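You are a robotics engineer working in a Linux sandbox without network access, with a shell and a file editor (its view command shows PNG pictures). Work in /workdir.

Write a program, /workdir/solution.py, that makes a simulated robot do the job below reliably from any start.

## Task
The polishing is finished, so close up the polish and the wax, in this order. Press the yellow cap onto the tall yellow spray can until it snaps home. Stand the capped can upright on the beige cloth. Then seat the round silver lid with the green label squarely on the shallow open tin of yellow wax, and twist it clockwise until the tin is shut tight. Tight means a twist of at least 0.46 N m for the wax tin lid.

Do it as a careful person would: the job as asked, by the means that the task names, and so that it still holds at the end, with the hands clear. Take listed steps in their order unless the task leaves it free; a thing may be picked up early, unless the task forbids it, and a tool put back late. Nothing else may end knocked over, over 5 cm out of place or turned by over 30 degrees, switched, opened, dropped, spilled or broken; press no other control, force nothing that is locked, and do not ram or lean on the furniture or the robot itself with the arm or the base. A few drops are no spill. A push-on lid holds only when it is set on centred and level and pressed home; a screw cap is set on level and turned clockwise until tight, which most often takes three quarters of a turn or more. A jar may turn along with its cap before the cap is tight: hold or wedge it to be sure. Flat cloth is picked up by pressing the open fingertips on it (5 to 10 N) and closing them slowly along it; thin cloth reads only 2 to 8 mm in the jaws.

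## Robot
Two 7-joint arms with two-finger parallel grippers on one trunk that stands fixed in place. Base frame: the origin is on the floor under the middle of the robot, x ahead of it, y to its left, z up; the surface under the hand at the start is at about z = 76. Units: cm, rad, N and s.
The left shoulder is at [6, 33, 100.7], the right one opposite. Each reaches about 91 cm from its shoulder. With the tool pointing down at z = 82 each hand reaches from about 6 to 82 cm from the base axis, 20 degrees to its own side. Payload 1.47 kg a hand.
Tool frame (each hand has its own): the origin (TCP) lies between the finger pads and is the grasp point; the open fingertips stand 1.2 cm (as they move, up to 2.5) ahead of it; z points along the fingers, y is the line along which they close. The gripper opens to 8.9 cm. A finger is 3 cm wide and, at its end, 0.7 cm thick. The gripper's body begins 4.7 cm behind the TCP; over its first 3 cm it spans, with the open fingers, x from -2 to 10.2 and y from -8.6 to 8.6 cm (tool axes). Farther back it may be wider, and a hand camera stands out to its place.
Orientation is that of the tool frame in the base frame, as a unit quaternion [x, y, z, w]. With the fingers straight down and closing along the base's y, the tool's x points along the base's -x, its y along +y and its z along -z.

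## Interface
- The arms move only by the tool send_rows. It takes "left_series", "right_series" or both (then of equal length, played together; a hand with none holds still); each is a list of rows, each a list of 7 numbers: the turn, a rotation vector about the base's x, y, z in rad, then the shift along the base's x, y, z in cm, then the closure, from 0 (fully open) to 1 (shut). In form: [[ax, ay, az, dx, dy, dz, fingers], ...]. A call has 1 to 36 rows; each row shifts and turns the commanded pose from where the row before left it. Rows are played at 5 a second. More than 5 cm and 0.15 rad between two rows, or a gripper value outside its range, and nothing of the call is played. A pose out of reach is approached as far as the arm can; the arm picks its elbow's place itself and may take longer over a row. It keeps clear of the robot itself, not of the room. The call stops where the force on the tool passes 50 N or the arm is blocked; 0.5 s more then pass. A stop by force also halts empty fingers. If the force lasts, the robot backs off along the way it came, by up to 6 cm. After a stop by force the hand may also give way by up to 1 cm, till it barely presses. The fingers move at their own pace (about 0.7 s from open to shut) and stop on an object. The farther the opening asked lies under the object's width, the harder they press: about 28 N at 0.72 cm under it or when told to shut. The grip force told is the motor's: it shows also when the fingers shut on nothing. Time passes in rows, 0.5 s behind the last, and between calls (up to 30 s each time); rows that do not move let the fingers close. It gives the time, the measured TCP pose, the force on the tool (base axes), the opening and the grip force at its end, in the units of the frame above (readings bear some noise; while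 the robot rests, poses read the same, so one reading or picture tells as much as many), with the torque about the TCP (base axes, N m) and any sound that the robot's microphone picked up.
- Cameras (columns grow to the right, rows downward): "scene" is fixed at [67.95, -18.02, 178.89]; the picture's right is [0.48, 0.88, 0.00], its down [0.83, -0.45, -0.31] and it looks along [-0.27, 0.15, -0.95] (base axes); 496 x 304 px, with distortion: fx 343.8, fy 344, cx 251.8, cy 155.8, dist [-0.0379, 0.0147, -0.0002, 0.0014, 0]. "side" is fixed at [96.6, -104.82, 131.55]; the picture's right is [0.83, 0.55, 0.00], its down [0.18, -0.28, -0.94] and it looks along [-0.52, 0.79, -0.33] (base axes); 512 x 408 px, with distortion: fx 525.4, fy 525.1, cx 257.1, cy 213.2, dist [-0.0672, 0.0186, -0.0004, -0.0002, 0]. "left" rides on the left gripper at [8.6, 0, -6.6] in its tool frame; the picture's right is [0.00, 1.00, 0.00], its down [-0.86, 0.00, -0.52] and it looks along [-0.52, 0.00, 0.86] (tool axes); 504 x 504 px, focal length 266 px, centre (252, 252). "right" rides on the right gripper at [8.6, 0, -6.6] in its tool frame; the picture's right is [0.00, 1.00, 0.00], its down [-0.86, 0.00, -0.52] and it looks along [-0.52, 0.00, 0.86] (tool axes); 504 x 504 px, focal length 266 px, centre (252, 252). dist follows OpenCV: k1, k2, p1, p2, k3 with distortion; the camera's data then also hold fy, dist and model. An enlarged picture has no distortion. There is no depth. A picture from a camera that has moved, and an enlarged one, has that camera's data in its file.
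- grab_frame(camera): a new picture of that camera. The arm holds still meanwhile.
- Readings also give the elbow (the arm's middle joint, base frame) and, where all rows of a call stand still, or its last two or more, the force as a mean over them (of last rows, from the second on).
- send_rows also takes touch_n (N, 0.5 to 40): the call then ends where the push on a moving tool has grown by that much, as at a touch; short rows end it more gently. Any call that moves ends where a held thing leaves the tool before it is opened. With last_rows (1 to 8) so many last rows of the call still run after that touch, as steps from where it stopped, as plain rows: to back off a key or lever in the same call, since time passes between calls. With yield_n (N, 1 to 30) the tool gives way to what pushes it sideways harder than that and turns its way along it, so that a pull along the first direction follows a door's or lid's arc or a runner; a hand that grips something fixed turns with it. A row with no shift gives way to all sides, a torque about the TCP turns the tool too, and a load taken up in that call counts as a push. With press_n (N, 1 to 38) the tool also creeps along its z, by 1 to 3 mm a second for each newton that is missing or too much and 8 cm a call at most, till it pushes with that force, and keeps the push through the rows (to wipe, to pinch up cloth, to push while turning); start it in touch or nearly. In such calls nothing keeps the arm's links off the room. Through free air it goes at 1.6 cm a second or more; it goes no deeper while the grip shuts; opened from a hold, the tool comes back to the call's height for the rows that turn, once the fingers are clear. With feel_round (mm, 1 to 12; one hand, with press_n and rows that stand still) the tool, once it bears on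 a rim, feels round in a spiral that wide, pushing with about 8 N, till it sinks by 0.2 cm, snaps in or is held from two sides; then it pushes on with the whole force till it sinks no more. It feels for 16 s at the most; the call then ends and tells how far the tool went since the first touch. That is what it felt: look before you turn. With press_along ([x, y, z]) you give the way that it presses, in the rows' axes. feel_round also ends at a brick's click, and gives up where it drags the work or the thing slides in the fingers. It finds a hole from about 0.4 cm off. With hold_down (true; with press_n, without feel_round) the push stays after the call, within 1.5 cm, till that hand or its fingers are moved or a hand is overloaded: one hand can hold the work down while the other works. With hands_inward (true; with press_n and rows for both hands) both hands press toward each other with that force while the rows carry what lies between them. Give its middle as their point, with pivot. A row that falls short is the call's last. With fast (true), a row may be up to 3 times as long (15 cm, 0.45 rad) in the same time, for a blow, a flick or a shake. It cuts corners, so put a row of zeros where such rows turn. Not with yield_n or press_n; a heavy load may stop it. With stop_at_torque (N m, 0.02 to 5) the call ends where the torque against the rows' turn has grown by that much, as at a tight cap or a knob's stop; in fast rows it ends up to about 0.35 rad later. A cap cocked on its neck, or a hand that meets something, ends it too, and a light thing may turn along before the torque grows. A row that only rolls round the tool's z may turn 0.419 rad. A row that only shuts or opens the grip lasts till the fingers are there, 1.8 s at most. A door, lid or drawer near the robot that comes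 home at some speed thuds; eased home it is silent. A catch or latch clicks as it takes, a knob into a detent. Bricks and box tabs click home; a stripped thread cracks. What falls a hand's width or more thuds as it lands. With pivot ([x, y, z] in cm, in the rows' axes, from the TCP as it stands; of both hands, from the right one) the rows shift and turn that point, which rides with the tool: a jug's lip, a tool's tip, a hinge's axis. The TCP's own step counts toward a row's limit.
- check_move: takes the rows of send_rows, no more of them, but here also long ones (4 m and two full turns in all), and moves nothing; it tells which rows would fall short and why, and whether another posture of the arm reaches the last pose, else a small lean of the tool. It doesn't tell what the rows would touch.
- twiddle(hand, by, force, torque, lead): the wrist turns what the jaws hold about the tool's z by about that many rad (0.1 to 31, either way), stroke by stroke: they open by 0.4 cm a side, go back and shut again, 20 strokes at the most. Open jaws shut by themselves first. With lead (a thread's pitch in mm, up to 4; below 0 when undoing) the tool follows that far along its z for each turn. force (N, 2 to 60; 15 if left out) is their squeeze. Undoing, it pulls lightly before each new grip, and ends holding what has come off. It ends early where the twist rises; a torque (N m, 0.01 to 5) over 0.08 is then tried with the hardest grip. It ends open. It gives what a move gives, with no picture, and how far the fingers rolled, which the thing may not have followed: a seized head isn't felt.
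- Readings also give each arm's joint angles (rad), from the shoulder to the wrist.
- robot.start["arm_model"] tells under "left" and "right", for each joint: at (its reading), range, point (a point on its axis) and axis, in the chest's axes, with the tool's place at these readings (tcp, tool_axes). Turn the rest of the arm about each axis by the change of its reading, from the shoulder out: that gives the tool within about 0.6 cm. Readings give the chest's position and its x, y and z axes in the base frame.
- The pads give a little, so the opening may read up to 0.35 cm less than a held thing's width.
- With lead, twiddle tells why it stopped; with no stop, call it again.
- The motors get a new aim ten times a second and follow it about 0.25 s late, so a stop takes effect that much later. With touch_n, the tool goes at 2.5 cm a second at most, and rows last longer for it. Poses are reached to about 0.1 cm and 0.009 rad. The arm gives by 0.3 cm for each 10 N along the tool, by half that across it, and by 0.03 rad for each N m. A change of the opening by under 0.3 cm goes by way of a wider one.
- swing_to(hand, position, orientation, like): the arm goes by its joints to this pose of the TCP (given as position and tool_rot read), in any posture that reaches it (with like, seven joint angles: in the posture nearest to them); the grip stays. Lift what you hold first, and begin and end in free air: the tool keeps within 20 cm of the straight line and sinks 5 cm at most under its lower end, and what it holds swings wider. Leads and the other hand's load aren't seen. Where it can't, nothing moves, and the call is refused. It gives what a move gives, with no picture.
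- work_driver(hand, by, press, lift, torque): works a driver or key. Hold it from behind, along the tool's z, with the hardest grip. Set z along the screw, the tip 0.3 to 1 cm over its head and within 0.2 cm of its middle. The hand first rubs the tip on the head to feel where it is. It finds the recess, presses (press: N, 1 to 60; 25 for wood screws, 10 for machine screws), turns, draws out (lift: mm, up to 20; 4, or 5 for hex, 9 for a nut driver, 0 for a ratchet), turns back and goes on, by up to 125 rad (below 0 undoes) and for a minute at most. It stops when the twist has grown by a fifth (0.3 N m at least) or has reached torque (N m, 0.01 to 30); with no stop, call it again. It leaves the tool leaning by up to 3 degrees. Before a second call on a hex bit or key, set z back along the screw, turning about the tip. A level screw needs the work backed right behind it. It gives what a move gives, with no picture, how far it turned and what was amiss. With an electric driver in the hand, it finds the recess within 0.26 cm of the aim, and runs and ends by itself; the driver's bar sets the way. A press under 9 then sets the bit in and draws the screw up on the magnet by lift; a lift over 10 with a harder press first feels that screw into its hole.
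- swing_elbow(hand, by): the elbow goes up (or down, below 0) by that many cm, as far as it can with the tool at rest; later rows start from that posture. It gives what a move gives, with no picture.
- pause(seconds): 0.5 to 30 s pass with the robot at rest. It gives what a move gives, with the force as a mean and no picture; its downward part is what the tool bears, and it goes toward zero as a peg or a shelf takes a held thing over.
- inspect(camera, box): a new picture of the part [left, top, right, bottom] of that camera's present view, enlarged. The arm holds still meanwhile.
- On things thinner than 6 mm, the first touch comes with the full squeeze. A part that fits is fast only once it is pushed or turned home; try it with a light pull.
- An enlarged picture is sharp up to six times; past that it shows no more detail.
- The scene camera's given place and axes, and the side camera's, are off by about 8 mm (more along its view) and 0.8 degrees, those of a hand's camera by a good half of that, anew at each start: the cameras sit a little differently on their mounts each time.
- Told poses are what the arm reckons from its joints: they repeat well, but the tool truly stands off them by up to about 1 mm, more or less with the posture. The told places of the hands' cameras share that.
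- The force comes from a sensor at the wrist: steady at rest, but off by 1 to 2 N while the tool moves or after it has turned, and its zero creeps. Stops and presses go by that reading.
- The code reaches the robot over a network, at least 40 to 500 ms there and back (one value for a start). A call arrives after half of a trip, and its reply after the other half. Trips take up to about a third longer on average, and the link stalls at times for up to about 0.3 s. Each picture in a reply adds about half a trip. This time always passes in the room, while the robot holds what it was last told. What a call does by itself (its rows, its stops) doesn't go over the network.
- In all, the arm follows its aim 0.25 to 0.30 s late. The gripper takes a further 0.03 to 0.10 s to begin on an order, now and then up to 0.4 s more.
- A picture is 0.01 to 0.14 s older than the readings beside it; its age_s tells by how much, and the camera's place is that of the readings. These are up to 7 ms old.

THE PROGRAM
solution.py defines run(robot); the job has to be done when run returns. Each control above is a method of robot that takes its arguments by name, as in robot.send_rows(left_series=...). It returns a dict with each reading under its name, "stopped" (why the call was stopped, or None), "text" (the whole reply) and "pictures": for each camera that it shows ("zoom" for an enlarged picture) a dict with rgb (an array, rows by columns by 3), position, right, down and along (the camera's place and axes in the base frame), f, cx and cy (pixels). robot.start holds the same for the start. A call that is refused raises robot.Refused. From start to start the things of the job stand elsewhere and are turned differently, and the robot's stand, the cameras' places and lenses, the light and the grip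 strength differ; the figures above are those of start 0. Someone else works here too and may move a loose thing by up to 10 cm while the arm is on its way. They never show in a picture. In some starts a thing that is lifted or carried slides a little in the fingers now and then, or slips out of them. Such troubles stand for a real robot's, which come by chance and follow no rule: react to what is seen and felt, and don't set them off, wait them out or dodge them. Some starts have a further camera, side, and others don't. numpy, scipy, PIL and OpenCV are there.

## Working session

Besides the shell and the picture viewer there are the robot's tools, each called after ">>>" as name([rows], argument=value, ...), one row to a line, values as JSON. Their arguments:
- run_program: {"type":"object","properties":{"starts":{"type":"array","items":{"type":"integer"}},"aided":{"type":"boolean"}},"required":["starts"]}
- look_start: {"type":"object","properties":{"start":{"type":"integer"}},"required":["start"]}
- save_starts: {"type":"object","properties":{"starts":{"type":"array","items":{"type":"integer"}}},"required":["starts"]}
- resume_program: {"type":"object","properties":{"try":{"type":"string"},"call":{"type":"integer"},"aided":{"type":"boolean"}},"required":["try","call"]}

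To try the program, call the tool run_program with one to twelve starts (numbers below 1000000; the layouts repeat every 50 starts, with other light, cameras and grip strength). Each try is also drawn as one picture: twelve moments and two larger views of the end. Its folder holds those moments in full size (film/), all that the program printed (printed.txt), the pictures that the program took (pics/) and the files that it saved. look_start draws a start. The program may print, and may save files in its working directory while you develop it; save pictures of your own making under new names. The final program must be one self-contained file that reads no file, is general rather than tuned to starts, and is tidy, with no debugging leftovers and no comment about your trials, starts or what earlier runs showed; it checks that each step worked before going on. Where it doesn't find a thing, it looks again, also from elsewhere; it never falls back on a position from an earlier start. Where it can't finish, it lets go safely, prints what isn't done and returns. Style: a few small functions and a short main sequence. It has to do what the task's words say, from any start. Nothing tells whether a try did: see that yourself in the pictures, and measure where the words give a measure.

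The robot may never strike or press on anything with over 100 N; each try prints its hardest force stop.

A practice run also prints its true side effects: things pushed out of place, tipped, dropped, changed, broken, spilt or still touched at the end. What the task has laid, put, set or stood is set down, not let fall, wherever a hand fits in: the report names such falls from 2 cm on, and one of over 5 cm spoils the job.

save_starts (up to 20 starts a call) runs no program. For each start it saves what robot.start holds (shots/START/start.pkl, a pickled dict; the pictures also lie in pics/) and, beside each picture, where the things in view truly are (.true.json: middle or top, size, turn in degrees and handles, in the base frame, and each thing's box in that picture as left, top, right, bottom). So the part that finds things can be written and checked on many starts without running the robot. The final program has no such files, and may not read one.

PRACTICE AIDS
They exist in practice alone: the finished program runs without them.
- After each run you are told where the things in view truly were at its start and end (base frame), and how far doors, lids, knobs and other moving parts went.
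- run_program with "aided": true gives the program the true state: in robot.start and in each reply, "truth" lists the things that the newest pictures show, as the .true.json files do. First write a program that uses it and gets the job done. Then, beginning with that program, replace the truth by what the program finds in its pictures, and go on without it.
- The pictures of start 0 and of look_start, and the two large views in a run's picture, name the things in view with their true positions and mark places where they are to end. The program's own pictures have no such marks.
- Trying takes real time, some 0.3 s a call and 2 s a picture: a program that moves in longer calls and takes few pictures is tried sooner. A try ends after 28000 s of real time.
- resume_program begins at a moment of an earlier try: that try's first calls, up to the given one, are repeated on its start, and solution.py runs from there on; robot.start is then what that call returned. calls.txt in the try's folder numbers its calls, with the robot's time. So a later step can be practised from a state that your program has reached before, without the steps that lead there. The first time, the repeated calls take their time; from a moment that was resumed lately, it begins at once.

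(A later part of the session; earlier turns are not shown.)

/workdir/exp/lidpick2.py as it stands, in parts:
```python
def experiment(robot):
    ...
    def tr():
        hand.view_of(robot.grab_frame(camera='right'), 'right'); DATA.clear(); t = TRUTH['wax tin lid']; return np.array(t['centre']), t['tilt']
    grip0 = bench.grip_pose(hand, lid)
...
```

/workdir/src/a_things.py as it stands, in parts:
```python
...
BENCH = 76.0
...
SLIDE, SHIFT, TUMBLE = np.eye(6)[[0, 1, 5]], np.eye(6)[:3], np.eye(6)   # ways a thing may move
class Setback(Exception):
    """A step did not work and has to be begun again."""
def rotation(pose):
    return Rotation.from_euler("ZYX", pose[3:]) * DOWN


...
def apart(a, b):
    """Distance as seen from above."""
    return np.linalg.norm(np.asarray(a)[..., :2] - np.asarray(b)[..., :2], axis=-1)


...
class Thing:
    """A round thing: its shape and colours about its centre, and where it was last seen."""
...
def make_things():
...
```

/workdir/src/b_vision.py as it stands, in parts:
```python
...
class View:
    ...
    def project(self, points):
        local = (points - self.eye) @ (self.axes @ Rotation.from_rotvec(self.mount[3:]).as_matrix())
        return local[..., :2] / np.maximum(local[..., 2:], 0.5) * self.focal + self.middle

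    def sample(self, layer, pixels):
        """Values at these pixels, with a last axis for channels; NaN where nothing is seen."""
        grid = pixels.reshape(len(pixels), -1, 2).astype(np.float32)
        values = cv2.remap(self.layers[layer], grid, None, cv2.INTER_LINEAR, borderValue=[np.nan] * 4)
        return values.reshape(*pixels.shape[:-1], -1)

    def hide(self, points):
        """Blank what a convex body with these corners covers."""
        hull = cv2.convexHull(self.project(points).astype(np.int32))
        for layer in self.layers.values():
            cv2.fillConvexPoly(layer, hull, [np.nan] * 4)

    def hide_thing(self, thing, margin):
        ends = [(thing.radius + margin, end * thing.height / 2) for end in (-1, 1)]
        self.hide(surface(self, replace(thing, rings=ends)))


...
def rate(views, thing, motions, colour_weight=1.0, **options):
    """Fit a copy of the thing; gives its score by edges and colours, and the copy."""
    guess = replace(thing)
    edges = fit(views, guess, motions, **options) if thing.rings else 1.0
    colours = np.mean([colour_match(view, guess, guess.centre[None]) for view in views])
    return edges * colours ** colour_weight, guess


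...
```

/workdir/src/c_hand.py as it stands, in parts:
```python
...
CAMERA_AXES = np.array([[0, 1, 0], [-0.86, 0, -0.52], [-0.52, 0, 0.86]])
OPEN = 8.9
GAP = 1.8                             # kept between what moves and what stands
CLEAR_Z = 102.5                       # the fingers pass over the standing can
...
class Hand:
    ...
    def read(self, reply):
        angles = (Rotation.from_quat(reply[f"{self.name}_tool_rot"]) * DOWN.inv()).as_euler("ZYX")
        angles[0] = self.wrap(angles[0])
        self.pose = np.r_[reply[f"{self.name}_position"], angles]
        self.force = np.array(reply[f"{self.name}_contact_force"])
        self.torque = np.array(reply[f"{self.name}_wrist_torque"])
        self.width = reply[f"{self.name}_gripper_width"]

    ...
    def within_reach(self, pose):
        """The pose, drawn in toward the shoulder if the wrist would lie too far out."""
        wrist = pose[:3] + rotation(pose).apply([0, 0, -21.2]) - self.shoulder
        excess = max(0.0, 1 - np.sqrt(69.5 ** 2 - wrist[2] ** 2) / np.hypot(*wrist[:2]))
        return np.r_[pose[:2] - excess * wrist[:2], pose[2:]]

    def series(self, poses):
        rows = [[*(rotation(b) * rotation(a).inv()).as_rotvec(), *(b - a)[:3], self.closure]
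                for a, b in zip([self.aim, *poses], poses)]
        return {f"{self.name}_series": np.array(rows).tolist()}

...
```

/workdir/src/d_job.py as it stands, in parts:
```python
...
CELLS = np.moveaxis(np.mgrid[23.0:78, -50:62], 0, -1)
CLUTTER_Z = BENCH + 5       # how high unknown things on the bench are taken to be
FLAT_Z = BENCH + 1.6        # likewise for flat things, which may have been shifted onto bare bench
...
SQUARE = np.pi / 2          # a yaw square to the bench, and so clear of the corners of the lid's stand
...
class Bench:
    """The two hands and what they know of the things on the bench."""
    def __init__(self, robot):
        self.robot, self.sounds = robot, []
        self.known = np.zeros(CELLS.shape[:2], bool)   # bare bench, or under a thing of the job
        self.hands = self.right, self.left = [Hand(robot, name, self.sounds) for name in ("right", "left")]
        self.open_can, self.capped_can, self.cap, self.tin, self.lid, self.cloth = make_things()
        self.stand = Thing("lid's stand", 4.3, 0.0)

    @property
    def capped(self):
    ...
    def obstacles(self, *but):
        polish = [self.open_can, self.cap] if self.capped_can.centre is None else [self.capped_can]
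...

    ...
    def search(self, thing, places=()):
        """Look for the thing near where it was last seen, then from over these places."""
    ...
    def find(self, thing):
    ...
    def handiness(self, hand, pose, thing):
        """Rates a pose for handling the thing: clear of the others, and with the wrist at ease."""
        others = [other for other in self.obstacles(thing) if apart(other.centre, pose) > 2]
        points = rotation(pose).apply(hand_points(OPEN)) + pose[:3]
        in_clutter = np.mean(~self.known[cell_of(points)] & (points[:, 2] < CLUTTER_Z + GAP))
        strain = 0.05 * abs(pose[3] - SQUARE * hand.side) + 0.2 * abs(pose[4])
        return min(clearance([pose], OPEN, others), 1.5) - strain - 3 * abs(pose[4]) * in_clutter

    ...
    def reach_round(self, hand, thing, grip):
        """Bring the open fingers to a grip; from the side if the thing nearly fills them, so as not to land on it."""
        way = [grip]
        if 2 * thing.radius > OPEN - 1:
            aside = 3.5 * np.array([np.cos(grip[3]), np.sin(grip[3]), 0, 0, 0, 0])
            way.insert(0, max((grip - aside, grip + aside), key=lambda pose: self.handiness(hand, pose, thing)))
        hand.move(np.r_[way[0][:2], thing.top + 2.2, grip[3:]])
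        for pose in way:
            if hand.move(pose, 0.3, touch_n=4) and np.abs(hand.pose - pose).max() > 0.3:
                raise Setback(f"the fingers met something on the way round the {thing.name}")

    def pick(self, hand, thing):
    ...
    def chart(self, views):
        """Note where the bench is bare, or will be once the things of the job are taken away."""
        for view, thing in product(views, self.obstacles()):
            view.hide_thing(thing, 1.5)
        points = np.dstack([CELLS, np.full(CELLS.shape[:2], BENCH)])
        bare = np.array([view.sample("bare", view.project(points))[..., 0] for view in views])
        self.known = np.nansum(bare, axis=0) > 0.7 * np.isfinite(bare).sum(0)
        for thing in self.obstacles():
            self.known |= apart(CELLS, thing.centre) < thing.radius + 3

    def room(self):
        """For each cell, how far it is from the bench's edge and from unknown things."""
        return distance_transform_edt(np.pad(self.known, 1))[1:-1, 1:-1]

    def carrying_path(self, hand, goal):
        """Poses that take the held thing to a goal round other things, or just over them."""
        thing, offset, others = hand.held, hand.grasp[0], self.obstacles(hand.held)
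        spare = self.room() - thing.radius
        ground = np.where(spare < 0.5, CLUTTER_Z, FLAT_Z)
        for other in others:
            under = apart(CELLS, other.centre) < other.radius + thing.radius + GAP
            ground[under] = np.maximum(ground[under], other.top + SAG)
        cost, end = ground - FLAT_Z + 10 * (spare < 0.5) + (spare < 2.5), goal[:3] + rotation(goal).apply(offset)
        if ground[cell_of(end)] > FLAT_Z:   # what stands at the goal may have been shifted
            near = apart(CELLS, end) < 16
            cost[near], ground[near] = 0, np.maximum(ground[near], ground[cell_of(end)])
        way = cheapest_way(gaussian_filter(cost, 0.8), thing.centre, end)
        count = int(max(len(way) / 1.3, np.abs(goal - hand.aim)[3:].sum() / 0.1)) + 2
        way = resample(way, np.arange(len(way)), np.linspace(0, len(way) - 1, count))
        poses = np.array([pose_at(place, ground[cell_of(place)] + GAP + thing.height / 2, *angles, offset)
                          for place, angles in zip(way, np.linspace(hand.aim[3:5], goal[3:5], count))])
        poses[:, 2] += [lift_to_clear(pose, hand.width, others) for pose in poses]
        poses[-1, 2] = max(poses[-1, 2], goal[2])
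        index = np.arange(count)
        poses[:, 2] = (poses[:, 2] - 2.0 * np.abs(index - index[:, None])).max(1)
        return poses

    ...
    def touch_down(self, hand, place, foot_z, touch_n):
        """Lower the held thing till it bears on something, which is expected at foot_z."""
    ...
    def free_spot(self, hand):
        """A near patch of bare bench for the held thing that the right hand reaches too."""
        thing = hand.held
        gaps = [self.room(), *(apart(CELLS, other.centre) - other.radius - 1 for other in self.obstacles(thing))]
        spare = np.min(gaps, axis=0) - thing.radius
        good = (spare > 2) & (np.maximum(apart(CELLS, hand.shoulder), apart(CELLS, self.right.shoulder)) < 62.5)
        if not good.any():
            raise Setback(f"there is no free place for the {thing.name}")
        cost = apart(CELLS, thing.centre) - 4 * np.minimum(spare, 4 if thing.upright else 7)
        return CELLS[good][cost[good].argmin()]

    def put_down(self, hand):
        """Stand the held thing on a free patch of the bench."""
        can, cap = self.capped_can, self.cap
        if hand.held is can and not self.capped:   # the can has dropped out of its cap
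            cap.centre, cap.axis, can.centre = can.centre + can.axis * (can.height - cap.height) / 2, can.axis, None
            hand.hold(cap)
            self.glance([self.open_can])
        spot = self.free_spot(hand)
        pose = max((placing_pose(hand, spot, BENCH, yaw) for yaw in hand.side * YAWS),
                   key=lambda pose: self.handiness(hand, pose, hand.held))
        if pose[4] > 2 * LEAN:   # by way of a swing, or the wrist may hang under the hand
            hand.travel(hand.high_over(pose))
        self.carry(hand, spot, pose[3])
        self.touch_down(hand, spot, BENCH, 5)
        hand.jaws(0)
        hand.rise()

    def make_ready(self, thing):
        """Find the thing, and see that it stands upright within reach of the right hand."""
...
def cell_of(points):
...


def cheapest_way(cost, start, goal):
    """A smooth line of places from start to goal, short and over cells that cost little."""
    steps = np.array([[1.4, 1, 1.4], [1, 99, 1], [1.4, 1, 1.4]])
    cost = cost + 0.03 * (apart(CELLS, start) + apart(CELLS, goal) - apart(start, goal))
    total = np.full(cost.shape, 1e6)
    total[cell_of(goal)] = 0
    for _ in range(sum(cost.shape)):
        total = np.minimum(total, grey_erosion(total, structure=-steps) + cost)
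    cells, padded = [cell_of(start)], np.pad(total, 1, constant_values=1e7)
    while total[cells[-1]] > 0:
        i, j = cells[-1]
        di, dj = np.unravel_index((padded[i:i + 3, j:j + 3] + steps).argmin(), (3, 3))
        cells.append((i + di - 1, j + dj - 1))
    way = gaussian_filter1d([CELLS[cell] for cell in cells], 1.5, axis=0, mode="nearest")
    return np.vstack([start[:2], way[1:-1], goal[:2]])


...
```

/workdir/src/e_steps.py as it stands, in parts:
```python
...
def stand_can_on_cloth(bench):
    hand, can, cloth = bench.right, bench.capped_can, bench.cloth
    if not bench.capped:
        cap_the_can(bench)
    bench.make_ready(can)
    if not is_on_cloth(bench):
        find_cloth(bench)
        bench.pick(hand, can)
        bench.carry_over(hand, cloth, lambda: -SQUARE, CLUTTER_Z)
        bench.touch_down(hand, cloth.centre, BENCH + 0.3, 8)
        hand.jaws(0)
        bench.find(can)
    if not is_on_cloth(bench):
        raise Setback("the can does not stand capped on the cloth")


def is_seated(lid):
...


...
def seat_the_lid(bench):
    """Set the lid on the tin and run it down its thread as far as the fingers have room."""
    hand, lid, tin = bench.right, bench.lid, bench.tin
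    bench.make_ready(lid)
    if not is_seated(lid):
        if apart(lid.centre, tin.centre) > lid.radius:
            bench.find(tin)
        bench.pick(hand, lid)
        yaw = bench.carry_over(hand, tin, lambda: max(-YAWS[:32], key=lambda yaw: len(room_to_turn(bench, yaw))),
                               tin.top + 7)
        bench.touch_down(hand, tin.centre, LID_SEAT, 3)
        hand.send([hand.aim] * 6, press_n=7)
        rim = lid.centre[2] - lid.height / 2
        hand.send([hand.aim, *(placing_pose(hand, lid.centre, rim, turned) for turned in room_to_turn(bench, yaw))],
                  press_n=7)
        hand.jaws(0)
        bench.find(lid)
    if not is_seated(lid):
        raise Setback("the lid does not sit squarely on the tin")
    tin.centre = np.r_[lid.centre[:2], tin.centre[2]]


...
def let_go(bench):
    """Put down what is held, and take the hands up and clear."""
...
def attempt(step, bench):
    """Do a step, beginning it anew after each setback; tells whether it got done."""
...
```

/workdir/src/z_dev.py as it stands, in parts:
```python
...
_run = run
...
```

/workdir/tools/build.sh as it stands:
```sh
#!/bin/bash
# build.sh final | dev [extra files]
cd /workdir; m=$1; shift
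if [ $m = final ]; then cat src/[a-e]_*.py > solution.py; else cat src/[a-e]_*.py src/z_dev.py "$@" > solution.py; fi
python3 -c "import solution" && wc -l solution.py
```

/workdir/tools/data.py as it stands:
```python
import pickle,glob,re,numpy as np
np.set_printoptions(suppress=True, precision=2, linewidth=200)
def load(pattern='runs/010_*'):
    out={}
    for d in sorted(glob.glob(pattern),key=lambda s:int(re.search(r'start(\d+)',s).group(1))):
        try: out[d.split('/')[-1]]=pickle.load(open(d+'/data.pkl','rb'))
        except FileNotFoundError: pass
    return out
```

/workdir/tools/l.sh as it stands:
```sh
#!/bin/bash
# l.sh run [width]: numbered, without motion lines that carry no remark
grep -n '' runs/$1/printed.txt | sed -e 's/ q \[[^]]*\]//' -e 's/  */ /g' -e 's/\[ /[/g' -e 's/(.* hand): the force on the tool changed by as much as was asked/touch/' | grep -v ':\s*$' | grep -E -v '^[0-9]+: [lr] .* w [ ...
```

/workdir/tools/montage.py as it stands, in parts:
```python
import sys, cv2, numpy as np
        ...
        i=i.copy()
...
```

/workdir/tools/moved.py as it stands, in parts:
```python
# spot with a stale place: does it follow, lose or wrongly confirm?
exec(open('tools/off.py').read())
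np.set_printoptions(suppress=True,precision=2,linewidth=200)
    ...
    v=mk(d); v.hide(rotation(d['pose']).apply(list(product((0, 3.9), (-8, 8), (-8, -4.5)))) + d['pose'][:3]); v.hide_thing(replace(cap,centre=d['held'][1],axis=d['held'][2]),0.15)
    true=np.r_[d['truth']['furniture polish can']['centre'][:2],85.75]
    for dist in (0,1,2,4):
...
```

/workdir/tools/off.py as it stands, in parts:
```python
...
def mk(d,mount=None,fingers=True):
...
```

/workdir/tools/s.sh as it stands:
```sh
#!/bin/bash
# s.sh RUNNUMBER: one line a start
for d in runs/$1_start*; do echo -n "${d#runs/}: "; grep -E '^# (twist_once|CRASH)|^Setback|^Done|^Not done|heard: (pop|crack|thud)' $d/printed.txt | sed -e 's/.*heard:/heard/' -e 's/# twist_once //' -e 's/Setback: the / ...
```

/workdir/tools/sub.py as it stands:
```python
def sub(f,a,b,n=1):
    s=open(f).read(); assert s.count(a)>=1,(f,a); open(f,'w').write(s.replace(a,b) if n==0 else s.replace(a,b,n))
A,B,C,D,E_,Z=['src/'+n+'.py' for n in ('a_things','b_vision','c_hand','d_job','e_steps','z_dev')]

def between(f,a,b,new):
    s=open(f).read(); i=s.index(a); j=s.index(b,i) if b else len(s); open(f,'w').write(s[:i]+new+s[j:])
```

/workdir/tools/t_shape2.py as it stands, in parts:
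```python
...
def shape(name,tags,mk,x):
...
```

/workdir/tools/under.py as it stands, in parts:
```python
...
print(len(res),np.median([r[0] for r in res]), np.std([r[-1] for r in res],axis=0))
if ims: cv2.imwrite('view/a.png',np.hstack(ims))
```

```bash
cd /workdir && cat > tools/known.py <<'E'
exec(open('tools/off.py').read())
ims=[]
for r in sys.argv[1:]:
    D=pickle.load(open(f'runs/{r}/data.pkl','rb')); b=Bench(Fake); T=D[14]['truth']
    for t,n in ((b.tin,'wax tin'),(b.lid,'wax tin lid'),(b.cap,'lid'),(b.open_can,'furniture polish can')): t.centre=np.array(T[n]['centre'])
    b.stand.height=7; b.stand.centre=np.r_[b.lid.centre[:2],79.5]
    vs=[mk(d) for d in D[:5]]
    for v,d in zip(vs,D): v.hide(rotation(d['pose']).apply(list(product((0, 3.9), (-8, 8), (-8, -4.5)))) + d['pose'][:3])
    b.chart(vs)
    G=np.moveaxis(np.mgrid[22.5:77.5:0.2,-50.5:61.5:0.2],0,-1); P=np.dstack([G,np.full(G.shape[:2],76.)])
    import warnings; warnings.simplefilter('ignore')
    im=np.nan_to_num(np.exp(np.nanmedian([v.sample('light',v.project(P)) for v in vs],axis=0))-30).clip(0,255).astype(np.uint8)[...,::-1].copy()
    k=cv2.resize(b.known.astype(np.uint8),im.shape[1::-1],interpolation=0)>0; im[~k,2]=np.minimum(255,im[~k,2].astype(int)+90)
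    cv2.putText(im,r,(5,15),0,0.5,(0,255,0)); ims.append(im)
if len(ims)%2: ims.append(ims[0]*0)
cv2.imwrite('view/a.png',np.vstack([np.hstack(ims[i:i+2]) for i in range(0,len(ims),2)]))
E
python3 tools/known.py 029_start63 029_start67 029_start62 029_start64
```

```text
(no output)
```

View /workdir/view/a.png

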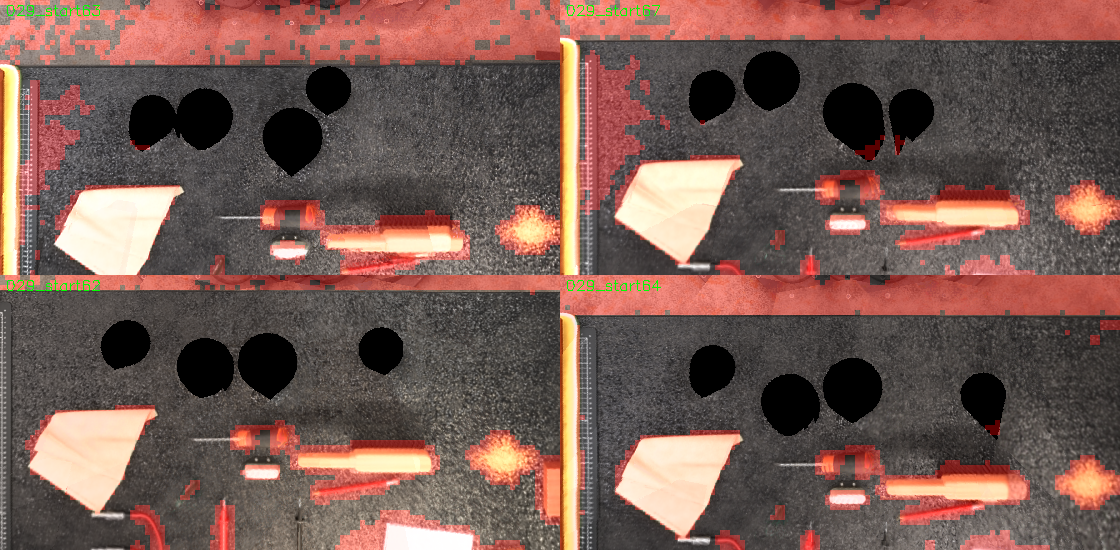

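```bash
cd /workdir && bash tools/l.sh 029_start67 165 | sed -n '4,52p'
```

```text
29:# examine p19 True [0.73, 0.75] spray can [44.75 19.76 85.75] tilt 0.0 ERR [0.05 -0.04 0.05] true tilt 0
34:# spot p20 True [0.73, 0.77] spray can [44.74 19.75 85.75] tilt 0.0 ERR [0.04 -0.05 0.05] true tilt 0
38:# free_spot [40. 19.]
41:# check_grasp p21 0.94 [0.01 5.64 0. ] spray can [40. 19.05 89.18] tilt 0.1 ERR [-0. -0.05 -0.02] true tilt 0
43: l 114.8 [39.99 18.97 91.4 1.57 0. 0. ] f [-0.3 0.2 -2.9] t [-0.02 -0.04 0. ] w 5.68 26.6 touch_n=5 stopped in row 15 touch
52:# examine p26 True [0.67, 0.66] spray can [39.99 19. 85.75] tilt 0.0 ERR [-0.01 -0. 0.05] true tilt 0
59:# examine p31 True [0.76, 0.88] yellow cap [40.96 -20.03 78.6 ] tilt 0.0 ERR [-0.04 -0.03 0. ] true tilt 0
65:# spot p32 True [0.76, 0.85] yellow cap [40.97 -20.02 78.6 ] tilt 0.0 ERR [-0.03 -0.02 0. ] true tilt 0
71:# check_grasp p33 1.03 [0.1 0.09 -0. ] yellow cap [41.47 -1.64 92.32] tilt 0.2 ERR [-0.03 0.06 -0.08] true tilt 0
73:# check_grasp p34 1.03 [0.1 0.09 -0. ] yellow cap [39.99 18.98 102.28] tilt 0.2 ERR [-0.01 -0.02 -0.12] true tilt 0
74:# spot p34 True [1.03, 0.56] spray can [39.99 18.99 85.75] tilt 0.0 ERR [-0.01 -0.01 0.05] true tilt 0
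76: r 207.9 [40.01 18.92 95.03 -1.57 -0. -0. ] f [0.1 0.1 0.7] t [-0.01 0.01 0. ] w 5.63 26.1 touch_n=4 stopped in row 28 touch
79:# spot p35 True [1.03, 0.61] capped can [39.98 18.97 86.8 ] tilt 0.0 ERR [-0.02 -0.03 1.1 ] true tilt 0
82: r 219.8 [39.97 17.61 100.19 -1.57 -0.05 0. ] f [0.1 0. 0.7] t [-0.01 -0.02 0. ] w 0.0 20.9 touch_n=3 stopped in row 9 touch
83: r 224.3 [40.15 17.76 100.03 -1.57 -0.02 0.02] f [-2.5 -3.6 26.5] t [0.18 0.05 0.02] w 0.0 21.3 press_n=27 heard: snap
91:# examine p40 True [0.65, 0.66] capped can [40. 18.99 86.8 ] tilt 0.0 ERR [-0. -0.01 1.1 ] true tilt 0
94:# find_cloth p41 [1.0, 0.26] cloth [63. -28.5 76.3] tilt 0.0 ERR [1.4 -1.5 -0.5] true tilt None
98:# spot p42 True [1.0, 0.65] capped can [40. 19.04 86.8 ] tilt 0.0 ERR [-0. 0.04 1.1 ] true tilt 0
102: r 274.6 [40. 19.07 96.98 -1.57 -0. -0. ] f [0.2 0.1 -0.1] t [-0.01 0.02 -0.01] w 5.63 24.2 heard: pop
103:Setback: the cap came off the can
110:# check_grasp p45 1.08 [0.01 -0.45 0. ] yellow cap [37.99 9.8 111.5 ] tilt 0.4 ERR [-0.01 -0.1 -0.1 ] true tilt 1
111:# free_spot [35. 11.]
114:# check_grasp p46 0.98 [0.01 -0.45 0. ] yellow cap [36.53 10.71 91.45] tilt 0.1 ERR [0.03 0.01 -0.15] true tilt 0
116:# check_grasp p47 1.04 [0.01 -0.45 0. ] yellow cap [34.97 11. 92.25] tilt 0.2 ERR [-0.03 0. -0.25] true tilt 0
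119: r 318.8 [34.96 11.01 78.23 -2.83 0. 0. ] f [-0.2 0. 0.2] t [-0.03 -0.02 -0.01] w 5.59 22.6 touch_n=5 stopped in row 11 touch
132:# examine p52 True [0.65, 0.66] spray can [41.05 18.81 85.75] tilt 0.0 ERR [-0.05 0.01 0.05] true tilt 0
139:# examine p57 True [0.76, 0.84] yellow cap [34.93 11.04 78.6 ] tilt 0.0 ERR [-0.07 -0.06 0. ] true tilt 0
145:# spot p58 True [0.76, 0.85] yellow cap [34.96 11.06 78.6 ] tilt 0.0 ERR [-0.04 -0.04 0. ] true tilt 0
151:# check_grasp p59 0.77 [-0.01 0.19 0. ] yellow cap [41.04 18.75 102.42] tilt 0.1 ERR [0.04 0.05 0.02] true tilt 1
152:# spot p59 True [0.77, 0.57] spray can [41.05 18.81 85.75] tilt 0.0 ERR [-0.05 0.01 0.05] true tilt 0
154: r 414.2 [41.07 18.88 95.25 -1.57 0. 0. ] f [0.1 -0.2 1.1] t [0.03 0.01 0. ] w 5.59 25.0 touch_n=4 stopped in row 28 touch
157:# spot p60 True [0.77, 0.57] capped can [41.03 18.74 86.8 ] tilt 0.1 ERR [0.03 0.04 1.1 ] true tilt 0
160: r 426.2 [41.02 17.5 100.22 -1.57 -0.05 -0.01] f [0.1 -0.2 0.7] t [0. 0.01 0. ] w 0.0 20.5 touch_n=3 stopped in row 9 touch
161: r 430.8 [41.15 17.6 100.01 -1.57 -0.02 0.01] f [-2.4 -3.2 27.6] t [0.16 0.07 0.02] w 0.0 20.7 press_n=27 heard: snap
169:# examine p65 True [0.64, 0.67] capped can [41.01 18.67 86.8 ] tilt 0.0 ERR [0.01 -0.03 1.1 ] true tilt 0
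172:# find_cloth p66 [1.0, 0.31] cloth [63.5 -28.5 76.3] tilt 0.0 ERR [1.9 -1.5 -0.5] true tilt None
176:# spot p67 True [1.0, 0.66] capped can [41.01 18.72 86.8 ] tilt 0.0 ERR [0.01 0.02 1.1 ] true tilt 0
182:# check_grasp p68 1.08 [0.01 6.68 0. ] capped can [38.88 0.08 93.32] tilt 0.2 ERR [-0.02 -0.02 1.02] true tilt 0
183: r 490.2 [57.49 -8.51 96.95 -1.57 0. -0. ] f [-0.1 -0.2 -0.1] t [0.02 -0.02 0. ] w 5.59 26.8 heard: pop
184:Setback: the cap came off the can
191:# check_grasp p71 0.64 [0.09 0.59 -0.2 ] yellow cap [37.96 9.9 110.41] tilt 11.6 [0.2 -0.04 0.98] ERR [-0.04 -0.1 0.01] true tilt 14
192:# free_spot [35. 11.]
195:# check_grasp p72 0.85 [0.09 0.59 -0.2 ] yellow cap [36.54 10.71 91.46] tilt 5.9 ERR [0.04 0.01 -0.04] true tilt 9
197:# check_grasp p73 0.84 [0.09 0.59 -0.2 ] yellow cap [35.04 10.95 92.56] tilt 0.2 ERR [0.04 0.05 -0.04] true tilt 3
200: r 533.8 [35.03 11.04 79.29 -2.83 -0.2 -0. ] f [-0.1 0.1 0.1] t [-0.01 -0.01 0. ] w 5.59 26.5 touch_n=5 stopped in row 13 touch
214:# examine p79 True [0.54, 0.61] spray can [62.9 -14.08 78.85] tilt 90.0 [0.99 -0.13 0. ] ERR [-0.3 0.02 -0.05] true tilt 90
217: r 585.0 [60.54 -14.49 106.43 2.91 -0.31 -0. ] f [-0.3 0.1 0.1] t [-0.02 -0.05 -0.01] w 8.88 0.1 right hand out of reach, approached as far as the arm can: row 1
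218:Setback: the right arm fell short
229:# examine p84 True [0.53, 0.59] spray can [62.89 -14.07 78.85] tilt 90.0 [0.99 -0.13 0. ] ERR [-0.31 0.03 -0.05] true tilt 90
```

```bash
cd /workdir && cat > tools/seat.py <<'E'
exec(open('tools/off.py').read())
import os
np.set_printoptions(suppress=True,precision=2,linewidth=200)
if 'new' in sys.argv:
  out=[]
  for r in sorted(glob.glob('runs/01[69]_*')+glob.glob('runs/02[1239]*')+glob.glob('runs/0[3-9]*')):
    try: D=pickle.load(open(r+'/data.pkl','rb'))
    except Exception: continue
    L=open(r+'/printed.txt').read().split('\n')
    num=lambda l:np.array(re.search(r'\[([^\]]*)\]',l).group(1).split(),float)
    for i,l in enumerate(L):
        if l.startswith('# spot') and 'wax tin [' in l and 'touch_n=3' in L[i+2] and 'ERR' in l:
            d=D[int(l.split()[2][1:])]
            out.append(dict(id=r[5:8]+'s'+r.split('start')[1],d=d,est=num(l[l.index('wax tin'):]),touch=num(L[i+2]),press=num(L[i+3]) if 'press_n' in L[i+3] else None,ok='squarely' not in ''.join(L[i:i+16])))
  pickle.dump(out,open('view/seat.pkl','wb'))
C=pickle.load(open('view/seat.pkl','rb')); R=[]
_,_,_,tin,lid,_=make_things()
for c in C:
    d=c['d']; T=d['truth']
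    if 'wax tin lid' not in T: continue
    tl=np.array(T['wax tin lid']['centre']); tt=np.array(T['wax tin']['centre'])
    v=mk(d,fingers=False); x,y,z=rotation(d['pose']).as_matrix().T
    s,g=rate([v],replace(lid,centre=d['held'][1],axis=d['held'][2]),SHIFT,first=0.5)
    v=mk(d); v.hide_thing(g,0.15); s2,h=rate([v],replace(tin,centre=c['est']),SLIDE,first=0.6)
    off=(tl-d['pose'][:3]+c['touch'][:3]-tt)[:2]
    ex=(c['touch'][:3]-d['pose'][:3]+d['held'][1]-c['est'])[:2]
    R.append(np.r_[off,ex,(d['held'][1]-tl)[:2],(c['est']-tt)[:2],(g.centre-tl)[:2],(h.centre-tt)[:2]])
    if not c['ok'] or np.hypot(*off)>0.19: print(c['id'],c['ok'],'off',off,'exec',ex,'lid',R[-1][4:6],'tin',R[-1][6:8],'seen lid',R[-1][8:10],'seen tin',R[-1][10:12],'tilt',T['wax tin lid']['tilt'],'press',(c['press']-c['touch'])[:3] if c['press'] is not None else '')
R=np.array(R); print(len(R)); print(R.mean(0)); print(R.std(0))
print('believed',(R[:,4:6]-R[:,6:8]).mean(0),(R[:,4:6]-R[:,6:8]).std(0),'seen',(R[:,8:10]-R[:,10:12]).mean(0),(R[:,8:10]-R[:,10:12]).std(0))
E
python3 tools/seat.py new
```

```text
019s18 False off [0.13 0.06] exec [0.02 0.08] lid [-0.04 -0.04] tin [ 0.07 -0.06] seen lid [ 0.02 -0.08] seen tin [ 0.01 -0.1 ] tilt 1 press [ 0.1   0.03 -0.13]
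021s20 True off [-0.25 -0.07] exec [-0.05  0.03] lid [0.15 0.05] tin [-0.05 -0.05] seen lid [ 0.19 -0.07] seen tin [-0.07 -0.09] tilt 0 press [ 0.07  0.04 -0.2 ]
022s33 True off [0.22 0.05] exec [ 0.   -0.02] lid [-0.14  0.14] tin [0.08 0.21] seen lid [-0.18  0.31] seen tin [-0.09  0.27] tilt 1 press [ 0.09  0.09 -0.3 ]
029s63 False off [ 0.22 -0.03] exec [0.07 0.03] lid [-0.11  0.2 ] tin [0.04 0.14] seen lid [-0.14  0.16] seen tin [-0.13  0.12] tilt 1 press [ 0.08  0.05 -0.09]
029s63 False off [0.28 0.02] exec [ 0.43 -0.02] lid [0.01 0.15] tin [-0.14  0.19] seen lid [-0.16 -0.04] seen tin [-0.14  0.2 ] tilt 4 press [ 0.14 -0.02 -0.35]
53
[ 0.02  0.02  0.02  0.01 -0.   -0.   -0.01  0.01  0.   -0.01 -0.05  0.02]
[0.09 0.07 0.07 0.04 0.06 0.06 0.06 0.07 0.1  0.1  0.08 0.1 ]
believed [ 0.   -0.01] [0.08 0.06] seen [ 0.05 -0.03] [0.08 0.06]
```

```bash
cd /workdir && cat > /tmp/p.py <<'E'
import sys; sys.path.insert(0,'tools')
from sub import *
between(C,'        wrist = pose[:3] + rotation(pose).apply([0, 0, -21.2])','    def series(','''        inward = self.shoulder - pose[:3]
        x, y, z = rotation(pose).inv().apply(inward)
        excess = max(0.0, np.hypot(np.hypot(x, y) - WRIST_ASIDE, z + WRIST_BEHIND) - ARM_LENGTH)
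        return np.r_[pose[:2] + 1.2 * excess * inward[:2] / np.hypot(*inward[:2]), pose[2:]]

''')
sub(C,'OPEN = 8.9\n','ARM_LENGTH, WRIST_BEHIND, WRIST_ASIDE = 64.0, 24.7, 7.6\nOPEN = 8.9\n')
sub(D,'''        strain = 0.05 * abs(pose[3] - SQUARE * hand.side) + 0.2 * abs(pose[4])
''','''        strain = 0.05 * abs(pose[3] - self.easy_yaw * hand.side) + 0.2 * abs(pose[4])
        strain += apart(pose, hand.within_reach(pose))
''')
sub(D,'''        self.stand = Thing("lid's stand", 4.3, 0.0)
''','''        self.stand = Thing("lid's stand", 4.3, 0.0)
        self.easy_yaw = SQUARE
''')
sub(D,'''                raise Setback(f"the fingers met something''','''                self.easy_yaw = 3 * SQUARE - self.easy_yaw   # the next try is at right angles to this one
                raise Setback(f"the fingers met something''')
sub(D,'''        self.known = np.nansum(bare, axis=0) > 0.7 * np.isfinite(bare).sum(0)
        for thing in self.obstacles():
            self.known |= apart(CELLS, thing.centre) < thing.radius + 3

    def room(self):
        """For each cell, how far it is from the bench's edge and from unknown things."""
        return distance_transform_edt(np.pad(self.known, 1))[1:-1, 1:-1]
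''','''        looks = np.isfinite(bare).sum(0)
        self.known = np.nansum(bare, axis=0) > 0.7 * looks
        for thing in self.obstacles():
            self.known |= apart(CELLS, thing.centre) < thing.radius + np.where(looks, 3, 10)
''')
sub(D,'''        spare = self.room() - thing.radius
''','''        on_cloth = self.cloth.centre is not None and apart(CELLS, self.cloth.centre) < 15
        spare = room_in(self.known | on_cloth) - thing.radius
''')
sub(D,'gaps = [self.room(), ','gaps = [room_in(self.known), ')
sub(D,'def cheapest_way(','''def room_in(free):
    """For each cell, how far it is from the nearest one that is not free."""
    return distance_transform_edt(np.pad(free, 1))[1:-1, 1:-1]


def cheapest_way(''')
sub(D,'''        self.touch_down(hand, spot, BENCH, 5)
''','''        self.known[cell_of(spot)] = False   # stays so if something is met there
        self.touch_down(hand, spot, BENCH, 5)
        self.known[cell_of(spot)] = True
''')
sub(E_,'lambda: -SQUARE, CLUTTER_Z)','lambda: -SQUARE, FLAT_Z + GAP)')
sub(E_,'''    if not is_seated(lid):
        if apart(lid.centre, tin.centre) > lid.radius:
            bench.find(tin)
        bench.pick(hand, lid)
''','''    if not is_seated(lid) and apart(lid.centre, tin.centre) < lid.radius:   # it lies askew on the tin
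        bench.pick(hand, lid)
        bench.put_down(hand)
        bench.make_ready(lid)
    if not is_seated(lid):
        bench.find(tin)
        bench.pick(hand, lid)
''')
E
python3 /tmp/p.py; bash tools/build.sh dev; python3 tools/undef.py; grep -n -E " (53[0-9]|54[0-9]|55[0-9])\.[0-9]" runs/029_start67/calls.txt | head; grep -n -E " (29[0-9]|30[0-9])\.[0-9]" runs/029_start63/calls.txt | head -4; grep -n -E " (15[6-9]|16[0-9])\.[0-9]" runs/023_start54/calls.txt | head
```

```text
1125 solution.py
undefined set()
unused {'__init__', '_', '__getattr__'}
UNDEFINED global self in top
236:236 530.4 s send_rows
237:237 533.8 s send_rows
238:238 535.3 s send_rows
239:239 538.5 s send_rows
240:240 539.6 s send_rows
241:241 541.7 s send_rows
242:242 546.2 s swing_to
243:243 547.3 s send_rows
244:244 548.5 s send_rows
245:245 551.8 s swing_to
160:160 291.5 s send_rows
161:161 293.3 s send_rows
162:162 296.3 s send_rows
163:163 299.6 s swing_to
93:93 156.2 s send_rows
94:94 157.6 s send_rows
95:95 158.3 s send_rows
96:96 161.1 s swing_to
97:97 162.5 s send_rows
98:98 163.3 s send_rows
99:99 166.3 s swing_to
100:100 166.3 s grab_frame
101:101 168.3 s swing_to
102:102 168.4 s inspect
```

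```bash
cd /workdir && cat > exp/res.py <<'E'
def experiment(robot):
    if abs(robot.start['time_s'] - 296.3) > 0.5: return _run(robot)
    bench = Bench(robot); bench.sounds.append('snap'); bench.capped_can.centre = np.array([68.2, -28, 86.9])
    bench.stand.height = 7; bench.stand.centre = np.array([50, 8, 79.5])
    print('Done' if attempt(survey, bench) and attempt(tighten_the_lid, bench) else 'Not done'); let_go(bench)
E
bash tools/build.sh dev exp/res.py
```

```text
1130 solution.py
```

>>> resume_program(try="029_start67", call=244, aided=true)

```text
start 67: the program ran to its end; ended at 1078 s after 244 calls; force stops 0; side effects: none; picture: runs/030_start67/film.png
truly, at the start (base frame, cm): furniture polish can middle [44.7, 19.8, 85.7], turned 14.0 degrees; polishing cloth middle [61.6, -27.0, 76.8], its own corners [[55.5, -14.0, 76.1], [63.4, -29.1, 76.1], [65.8, -39.9, 76.1], [75.4, -25.9, 76.1]], 70% lying open; wax tin middle [38.3, -8.2, 77.1], turned 136.0 degrees; wax tin lid middle [45.0, 8.0, 83.5], turned -90.0 degrees; maple test block middle [45.0, 8.0, 79.5], turned -90.0 degrees; lid middle [41.0, -20.0, 78.6], turned -90.0 degrees; cross screwdriver middle [59.5, 2.0, 77.5], turned -86.0 degrees; bench brush middle [61.8, 26.9, 78.3], turned -90.0 degrees; spare pickup middle [65.5, 7.0, 76.8], turned -90.0 degrees
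truly, at the end (base frame, cm): furniture polish can middle [63.0, -27.8, 85.9], turned -158.0 degrees; polishing cloth middle [61.6, -27.0, 76.6], its own corners [[55.6, -13.9, 76.1], [63.2, -29.1, 76.0], [65.9, -39.9, 76.1], [75.4, -25.9, 76.3]], 70% lying open; wax tin middle [38.5, -8.1, 77.1], turned 129.0 degrees; lid middle [63.0, -27.5, 95.1], turned 168.0 degrees; wax tin lid middle [38.5, -8.1, 78.1], turned 168.0 degrees
truly, parts that move: meter dial turns from 0 (shut) to 110 (open) degrees: 0 at the start, 0 to 0 on the way, 0 at the end; first tuning key turns from 0 (shut) to 360 (open) degrees: 0 at the start, 0 to 0 on the way, 0 at the end; second tuning key turns from 0 (shut) to 360 (open) degrees: 0 at the start, 0 to 0 on the way, 0 at the end; third tuning key turns from 0 (shut) to 360 (open) degrees: 0 at the start, 0 to 0 on the way, 0 at the end; fourth tuning key turns from 0 (shut) to 360 (open) degrees: -0 at the start, -0 to -0 on the way, -0 at the end; fifth tuning key turns from 0 (shut) to 360 (open) degrees: 0 at the start, 0 to 0 on the way, 0 at the end
```

>>> resume_program(try="029_start63", call=162, aided=true)

```text
start 63: the program ran to its end; ended at 1638 s after 849 calls; force stops 0; side effects: none; picture: runs/031_start63/film.png
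truly, at the start (base frame, cm): furniture polish can middle [40.2, 15.2, 85.7], turned 145.0 degrees; polishing cloth middle [66.6, -27.0, 76.8], its own corners [[60.5, -14.0, 76.1], [68.4, -29.1, 76.1], [70.8, -39.9, 76.1], [80.4, -25.9, 76.1]], 70% lying open; wax tin middle [45.8, -9.6, 77.1], turned 175.0 degrees; wax tin lid middle [50.0, 8.0, 83.5], turned -90.0 degrees; maple test block middle [50.0, 8.0, 79.5], turned -90.0 degrees; lid middle [46.0, -20.0, 78.6], turned -90.0 degrees
truly, at the end (base frame, cm): furniture polish can middle [68.2, -28.0, 85.9], turned 146.0 degrees; polishing cloth middle [66.5, -26.9, 76.6], its own corners [[60.7, -13.8, 76.1], [67.9, -29.2, 76.0], [70.8, -39.9, 76.1], [80.4, -25.9, 76.1]], 71% lying open; wax tin middle [46.2, -9.2, 77.1], turned 146.0 degrees; lid middle [68.1, -27.8, 95.1], turned -74.0 degrees; wax tin lid middle [45.9, -9.5, 78.6], turned -128.0 degrees
truly, parts that move: first tuning key turns from 0 (shut) to 360 (open) degrees: 0 at the start, 0 to 0 on the way, 0 at the end; second tuning key turns from 0 (shut) to 360 (open) degrees: 0 at the start, 0 to 0 on the way, 0 at the end; third tuning key turns from 0 (shut) to 360 (open) degrees: 0 at the start, 0 to 0 on the way, 0 at the end; fourth tuning key turns from 0 (shut) to 360 (open) degrees: -0 at the start, -0 to -0 on the way, -0 at the end; guitar volume knob turns from 0 (shut) to 270 (open) degrees: 270 at the start, 270 to 270 on the way, 270 at the end
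```

>>> resume_program(try="023_start54", call=98, aided=true)

```text
start 54: the program ran to its end; ended at 868 s after 394 calls; force stops 0; side effects: none; picture: runs/032_start54/film.png
truly, at the start (base frame, cm): furniture polish can middle [45.4, 28.2, 85.7], turned 175.0 degrees; polishing cloth middle [66.6, -22.0, 76.8], its own corners [[60.5, -9.0, 76.1], [68.4, -24.1, 76.1], [70.9, -34.9, 76.1], [80.4, -20.9, 76.1]], 70% lying open; wax tin middle [47.1, -25.4, 77.1], turned 86.0 degrees; wax tin lid middle [50.0, 13.0, 83.5], turned -90.0 degrees; maple test block middle [50.0, 13.0, 79.5], turned -90.0 degrees; lid middle [46.0, -15.0, 78.6], turned -90.0 degrees
truly, at the end (base frame, cm): furniture polish can middle [67.6, -21.7, 85.9], turned -177.0 degrees; polishing cloth middle [66.6, -22.0, 76.6], its own corners [[60.6, -8.9, 76.1], [68.1, -24.2, 76.0], [71.0, -35.0, 76.1], [80.4, -20.8, 76.1]], 70% lying open; wax tin middle [47.5, -25.3, 77.1], turned 79.0 degrees; wax tin lid middle [47.5, -25.3, 78.1], turned 144.0 degrees; lid middle [67.6, -21.4, 95.1], turned 18.0 degrees
truly, parts that move: third tuning key turns from 0 (shut) to 360 (open) degrees: 0 at the start, 0 to 0 on the way, 0 at the end; first tuning key turns from 0 (shut) to 360 (open) degrees: 0 at the start, 0 to 0 on the way, 0 at the end; second tuning key turns from 0 (shut) to 360 (open) degrees: 0 at the start, 0 to 0 on the way, 0 at the end; fourth tuning key turns from 0 (shut) to 360 (open) degrees: -0 at the start, -0 to -0 on the way, -0 at the end; guitar volume knob turns from 0 (shut) to 270 (open) degrees: 270 at the start, 270 to 270 on the way, 270 at the end
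```

```bash
cd /workdir; for r in 030 031 032; do bash tools/s.sh $r; done; grep -c -E "leant on|was blocked" runs/03[012]*/printed.txt | grep -v ':0'
```

```text
030_start67: 0.36;0.83;Done.;
031_start63: 8 !wax tin is nowhere to be seen;Not done;
032_start54: heard pop;!cap came off the can;!tin lid slid in the fingers;0.08;0.74;Done.;
runs/032_start54/printed.txt:2
```

```bash
cd /workdir && for f in runs/01[69]*/printed.txt runs/02[1239]*/printed.txt runs/03*/printed.txt; do grep -H -B3 -E "heard: pop|capped can slipped" $f | sed -e 's/runs.//' -e 's/.printed.txt//' -e 's/  */ /g' -e 's/ q \[[^]]*\]//' | cut -c1-170; done; echo; grep -h -B1 "capped can slid" runs/01[69]*/printed.txt runs/02[1239]*/printed.txt | grep check_grasp | cut -c1-150; cat exp/grips.py | head -40
```

```text
021_start24-# spot p42 True [1.0, 0.36] capped can [37.08 21.06 86.8 ] tilt 0.0 ERR [ 0.08 -0.04 1.1 ] true tilt 0
021_start24- r 257.1 [37.1 21.08 99.81 -1.57 -0. -0. ] f [ 0.2 -0.1 0.4] t [ 0.01 0.03 -0.01] w 8.87 0.0
021_start24- r 262.4 [37.14 21.06 93.42 -1.57 -0. -0. ] f [0.2 0. 0. ] t [0.01 0.03 0.01] w 8.87 0.1 touch_n=4
021_start24: r 264.8 [37.09 21.06 93.45 -1.57 -0. -0. ] f [-0.2 -0.1 0. ] t [0.01 0.01 0. ] w 5.67 27.7 heard: pop
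023_start54- r 399.6 [49.4 -2.48 96.88 -1.57 -0. -0. ] f [ 0.3 -0.4 -3.4] t [ 0.06 0.04 -0.01] w 5.69 27.7 hardest press of base, trunk or arm so far: 57 N
023_start54-# check_grasp p70 1.03 [ 0. 6.67 -0. ] capped can [49.39 -2.49 90.21] tilt 0.1 ERR [-0.01 0.01 1.01] true tilt 0
023_start54- r 404.4 [ 59.72 -15.01 100.37 -1.57 -0. 0. ] f [ 0.4 0. -0.7] t [-0.02 0.04 0.01] w 0.0 21.1 hardest press of base, trunk or arm so far: 57 N stopped in row 
023_start54:Setback: the capped can slipped out of the fingers
029_start64- r 473.1 [ 44.81 -15.77 93.51 -1.57 0. 0. ] f [0.3 0.1 0.1] t [-0.02 0.01 0.01] w 5.64 28.0
029_start64- r 474.5 [ 44.77 -15.77 96.94 -1.57 0. 0. ] f [-0.3 0.1 -3.2] t [-0.01 -0.05 0. ] w 5.64 27.9
029_start64- r 477.2 [ 54.03 -21.95 100.5 -1.57 0. 0. ] f [ 0.3 0.2 -0.1] t [-0.04 0.03 0. ] w 0.0 23.1 stopped in row 10 (right hand): the held thing left the tool
029_start64:Setback: the capped can slipped out of the fingers
029_start67- r 265.5 [39.98 19.01 99.79 -1.57 -0.01 -0. ] f [-0.1 0.2 0.1] t [-0.03 -0.02 0. ] w 8.88 0.0
029_start67- r 270.9 [40.01 19.01 93.47 -1.57 -0.01 -0. ] f [0.1 0.1 0. ] t [-0.02 0.01 0.01] w 8.88 0.2 touch_n=4
029_start67- r 272.9 [40.02 19.01 93.49 -1.57 -0. -0. ] f [ 0.3 0.1 -0.1] t [0. 0.03 0. ] w 5.68 26.9
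029_start67: r 274.6 [40. 19.07 96.98 -1.57 -0. -0. ] f [ 0.2 0.1 -0.1] t [-0.01 0.02 -0.01] w 5.63 24.2 heard: pop
--
029_start67- r 480.5 [40.98 18.67 96.88 -1.57 0. -0. ] f [ 0.1 -0.1 -3.3] t [0.01 0.01 0. ] w 5.68 27.2
029_start67- r 484.6 [ 38.9 0.07 100. -1.57 0. -0. ] f [ 0.2 0.3 -3.1] t [-0.04 0.03 -0.01] w 5.68 26.5
029_start67-# check_grasp p68 1.08 [0.01 6.68 0. ] capped can [38.88 0.08 93.32] tilt 0.2 ERR [-0.02 -0.02 1.02] true tilt 0
029_start67: r 490.2 [57.49 -8.51 96.95 -1.57 0. -0. ] f [-0.1 -0.2 -0.1] t [ 0.02 -0.02 0. ] w 5.59 26.8 heard: pop
032_start54- r 388.0 [40.04 19.08 93.4 -1.57 0. 0. ] f [0.3 0. 0.1] t [-0.01 0.05 -0.01] w 8.89 0.1 touch_n=4
032_start54- r 389.8 [40.03 19.08 93.42 -1.57 0. 0. ] f [0.4 0. 0.3] t [ 0. 0.04 -0.01] w 5.69 27.6
032_start54- r 391.0 [40.07 19. 96.83 -1.57 0. 0. ] f [-0.3 -0.3 -2.8] t [ 0.04 -0.05 -0.02] w 5.69 27.4
032_start54: r 395.9 [46.55 -3.32 96.86 -1.57 0. 0. ] f [ 0.4 -0.2 0. ] t [ 0.02 0.07 -0.01] w 5.54 26.7 heard: pop

# check_grasp p43 0.32 [ 2.78  7.23 -0.28] capped can [43.93  2.06 89.67] tilt 16.2 [ 0.   -0.28  0.96] ERR [ 0.03 -1.14  3.47] true tilt 16
# check_grasp p53 0.44 [0.22 7.92 0.  ] capped can [ 65.87 -14.71  92.34] tilt 0.1 ERR [-0.03  0.39  3.24] true tilt 1
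# check_grasp p43 0.62 [-0.14  8.31 -0.01] capped can [35.46  3.26 89.12] tilt 0.2 ERR [-0.04 -0.04  1.82] true tilt 0
# check_grasp p50 0.48 [-0.26 10.14  0.02] capped can [ 37.87 -17.55  86.89] tilt 1.4 ERR [-0.23 -0.05  1.09] true tilt 1
# check_grasp p36 0.48 [ 0.1 10.1  0. ] capped can [46.71 -1.56 89.89] tilt 0.0 ERR [0.11 0.14 0.99] true tilt 0
# check_grasp p51 0.89 [-0.18  7.7   0.01] capped can [ 57.99 -33.11  92.53] tilt 0.6 ERR [-0.01 -0.21  0.73] true tilt 0
# check_grasp p56 0.57 [-0.18  8.02 -0.02] capped can [35.97  2.15 88.82] tilt 0.8 ERR [-0.03 -0.05  2.32] true tilt 0
# check_grasp p66 0.63 [-0.14  9.89  0.01] capped can [ 45.79 -16.14  87.01] tilt 0.6 ERR [-0.01 -0.24  0.81] true tilt 1

def experiment(robot):
    bench = Bench(robot); hand = bench.right
    rng = np.random.default_rng(int(abs(robot.start['right_position'][0]) * 1000))
    survey(bench)
    def grips(thing, xs, zs, ps):
        for k in range(7):
            c = np.array(TRUTH[NAMES[thing.name]]['centre'], float); c[2] = thing.centre[2]; thing.centre = c.copy(); thing.axis = UP.copy()
            dx, dz, p = (0, 0, 0) if k == 0 else (rng.uniform(-xs, xs), rng.uniform(0, zs), rng.uniform(*ps) * (k % 2))
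            g = pose_at(c, c[2] + thing.grip, -SQUARE, p, (dx, 0, dz))
            hand.travel(np.r_[g[:2], g[2] + 0.5, g[3:]]); hand.move(g); hand.jaws(1); hand.hold(thing)
            hand.view_of(robot.grab_frame(camera='right')['pictures']['right'])
            DATA[-1]['slip'] = (dx, dz, p)
            hand.jaws(0)
        hand.rise()
    bench.make_ready(bench.open_can); grips(bench.open_can, 1.1, 1.8, (-0.3, 0.4))
    bench.make_ready(bench.cap); grips(bench.cap, 1.1, 2.0, (-0.3, 0.4))
    bench.make_ready(bench.lid); grips(bench.lid, 1.1, 1.0, (-0.3, 0.4))
    attempt(cap_the_can, bench)
    bench.make_ready(bench.capped_can); grips(bench.capped_can, 1.1, 2.3, (-0.15, 0.15))
    for step in (stand_can_on_cloth, seat_the_lid, tighten_the_lid):
        if not attempt(step, bench): break
    let_go(bench)
```

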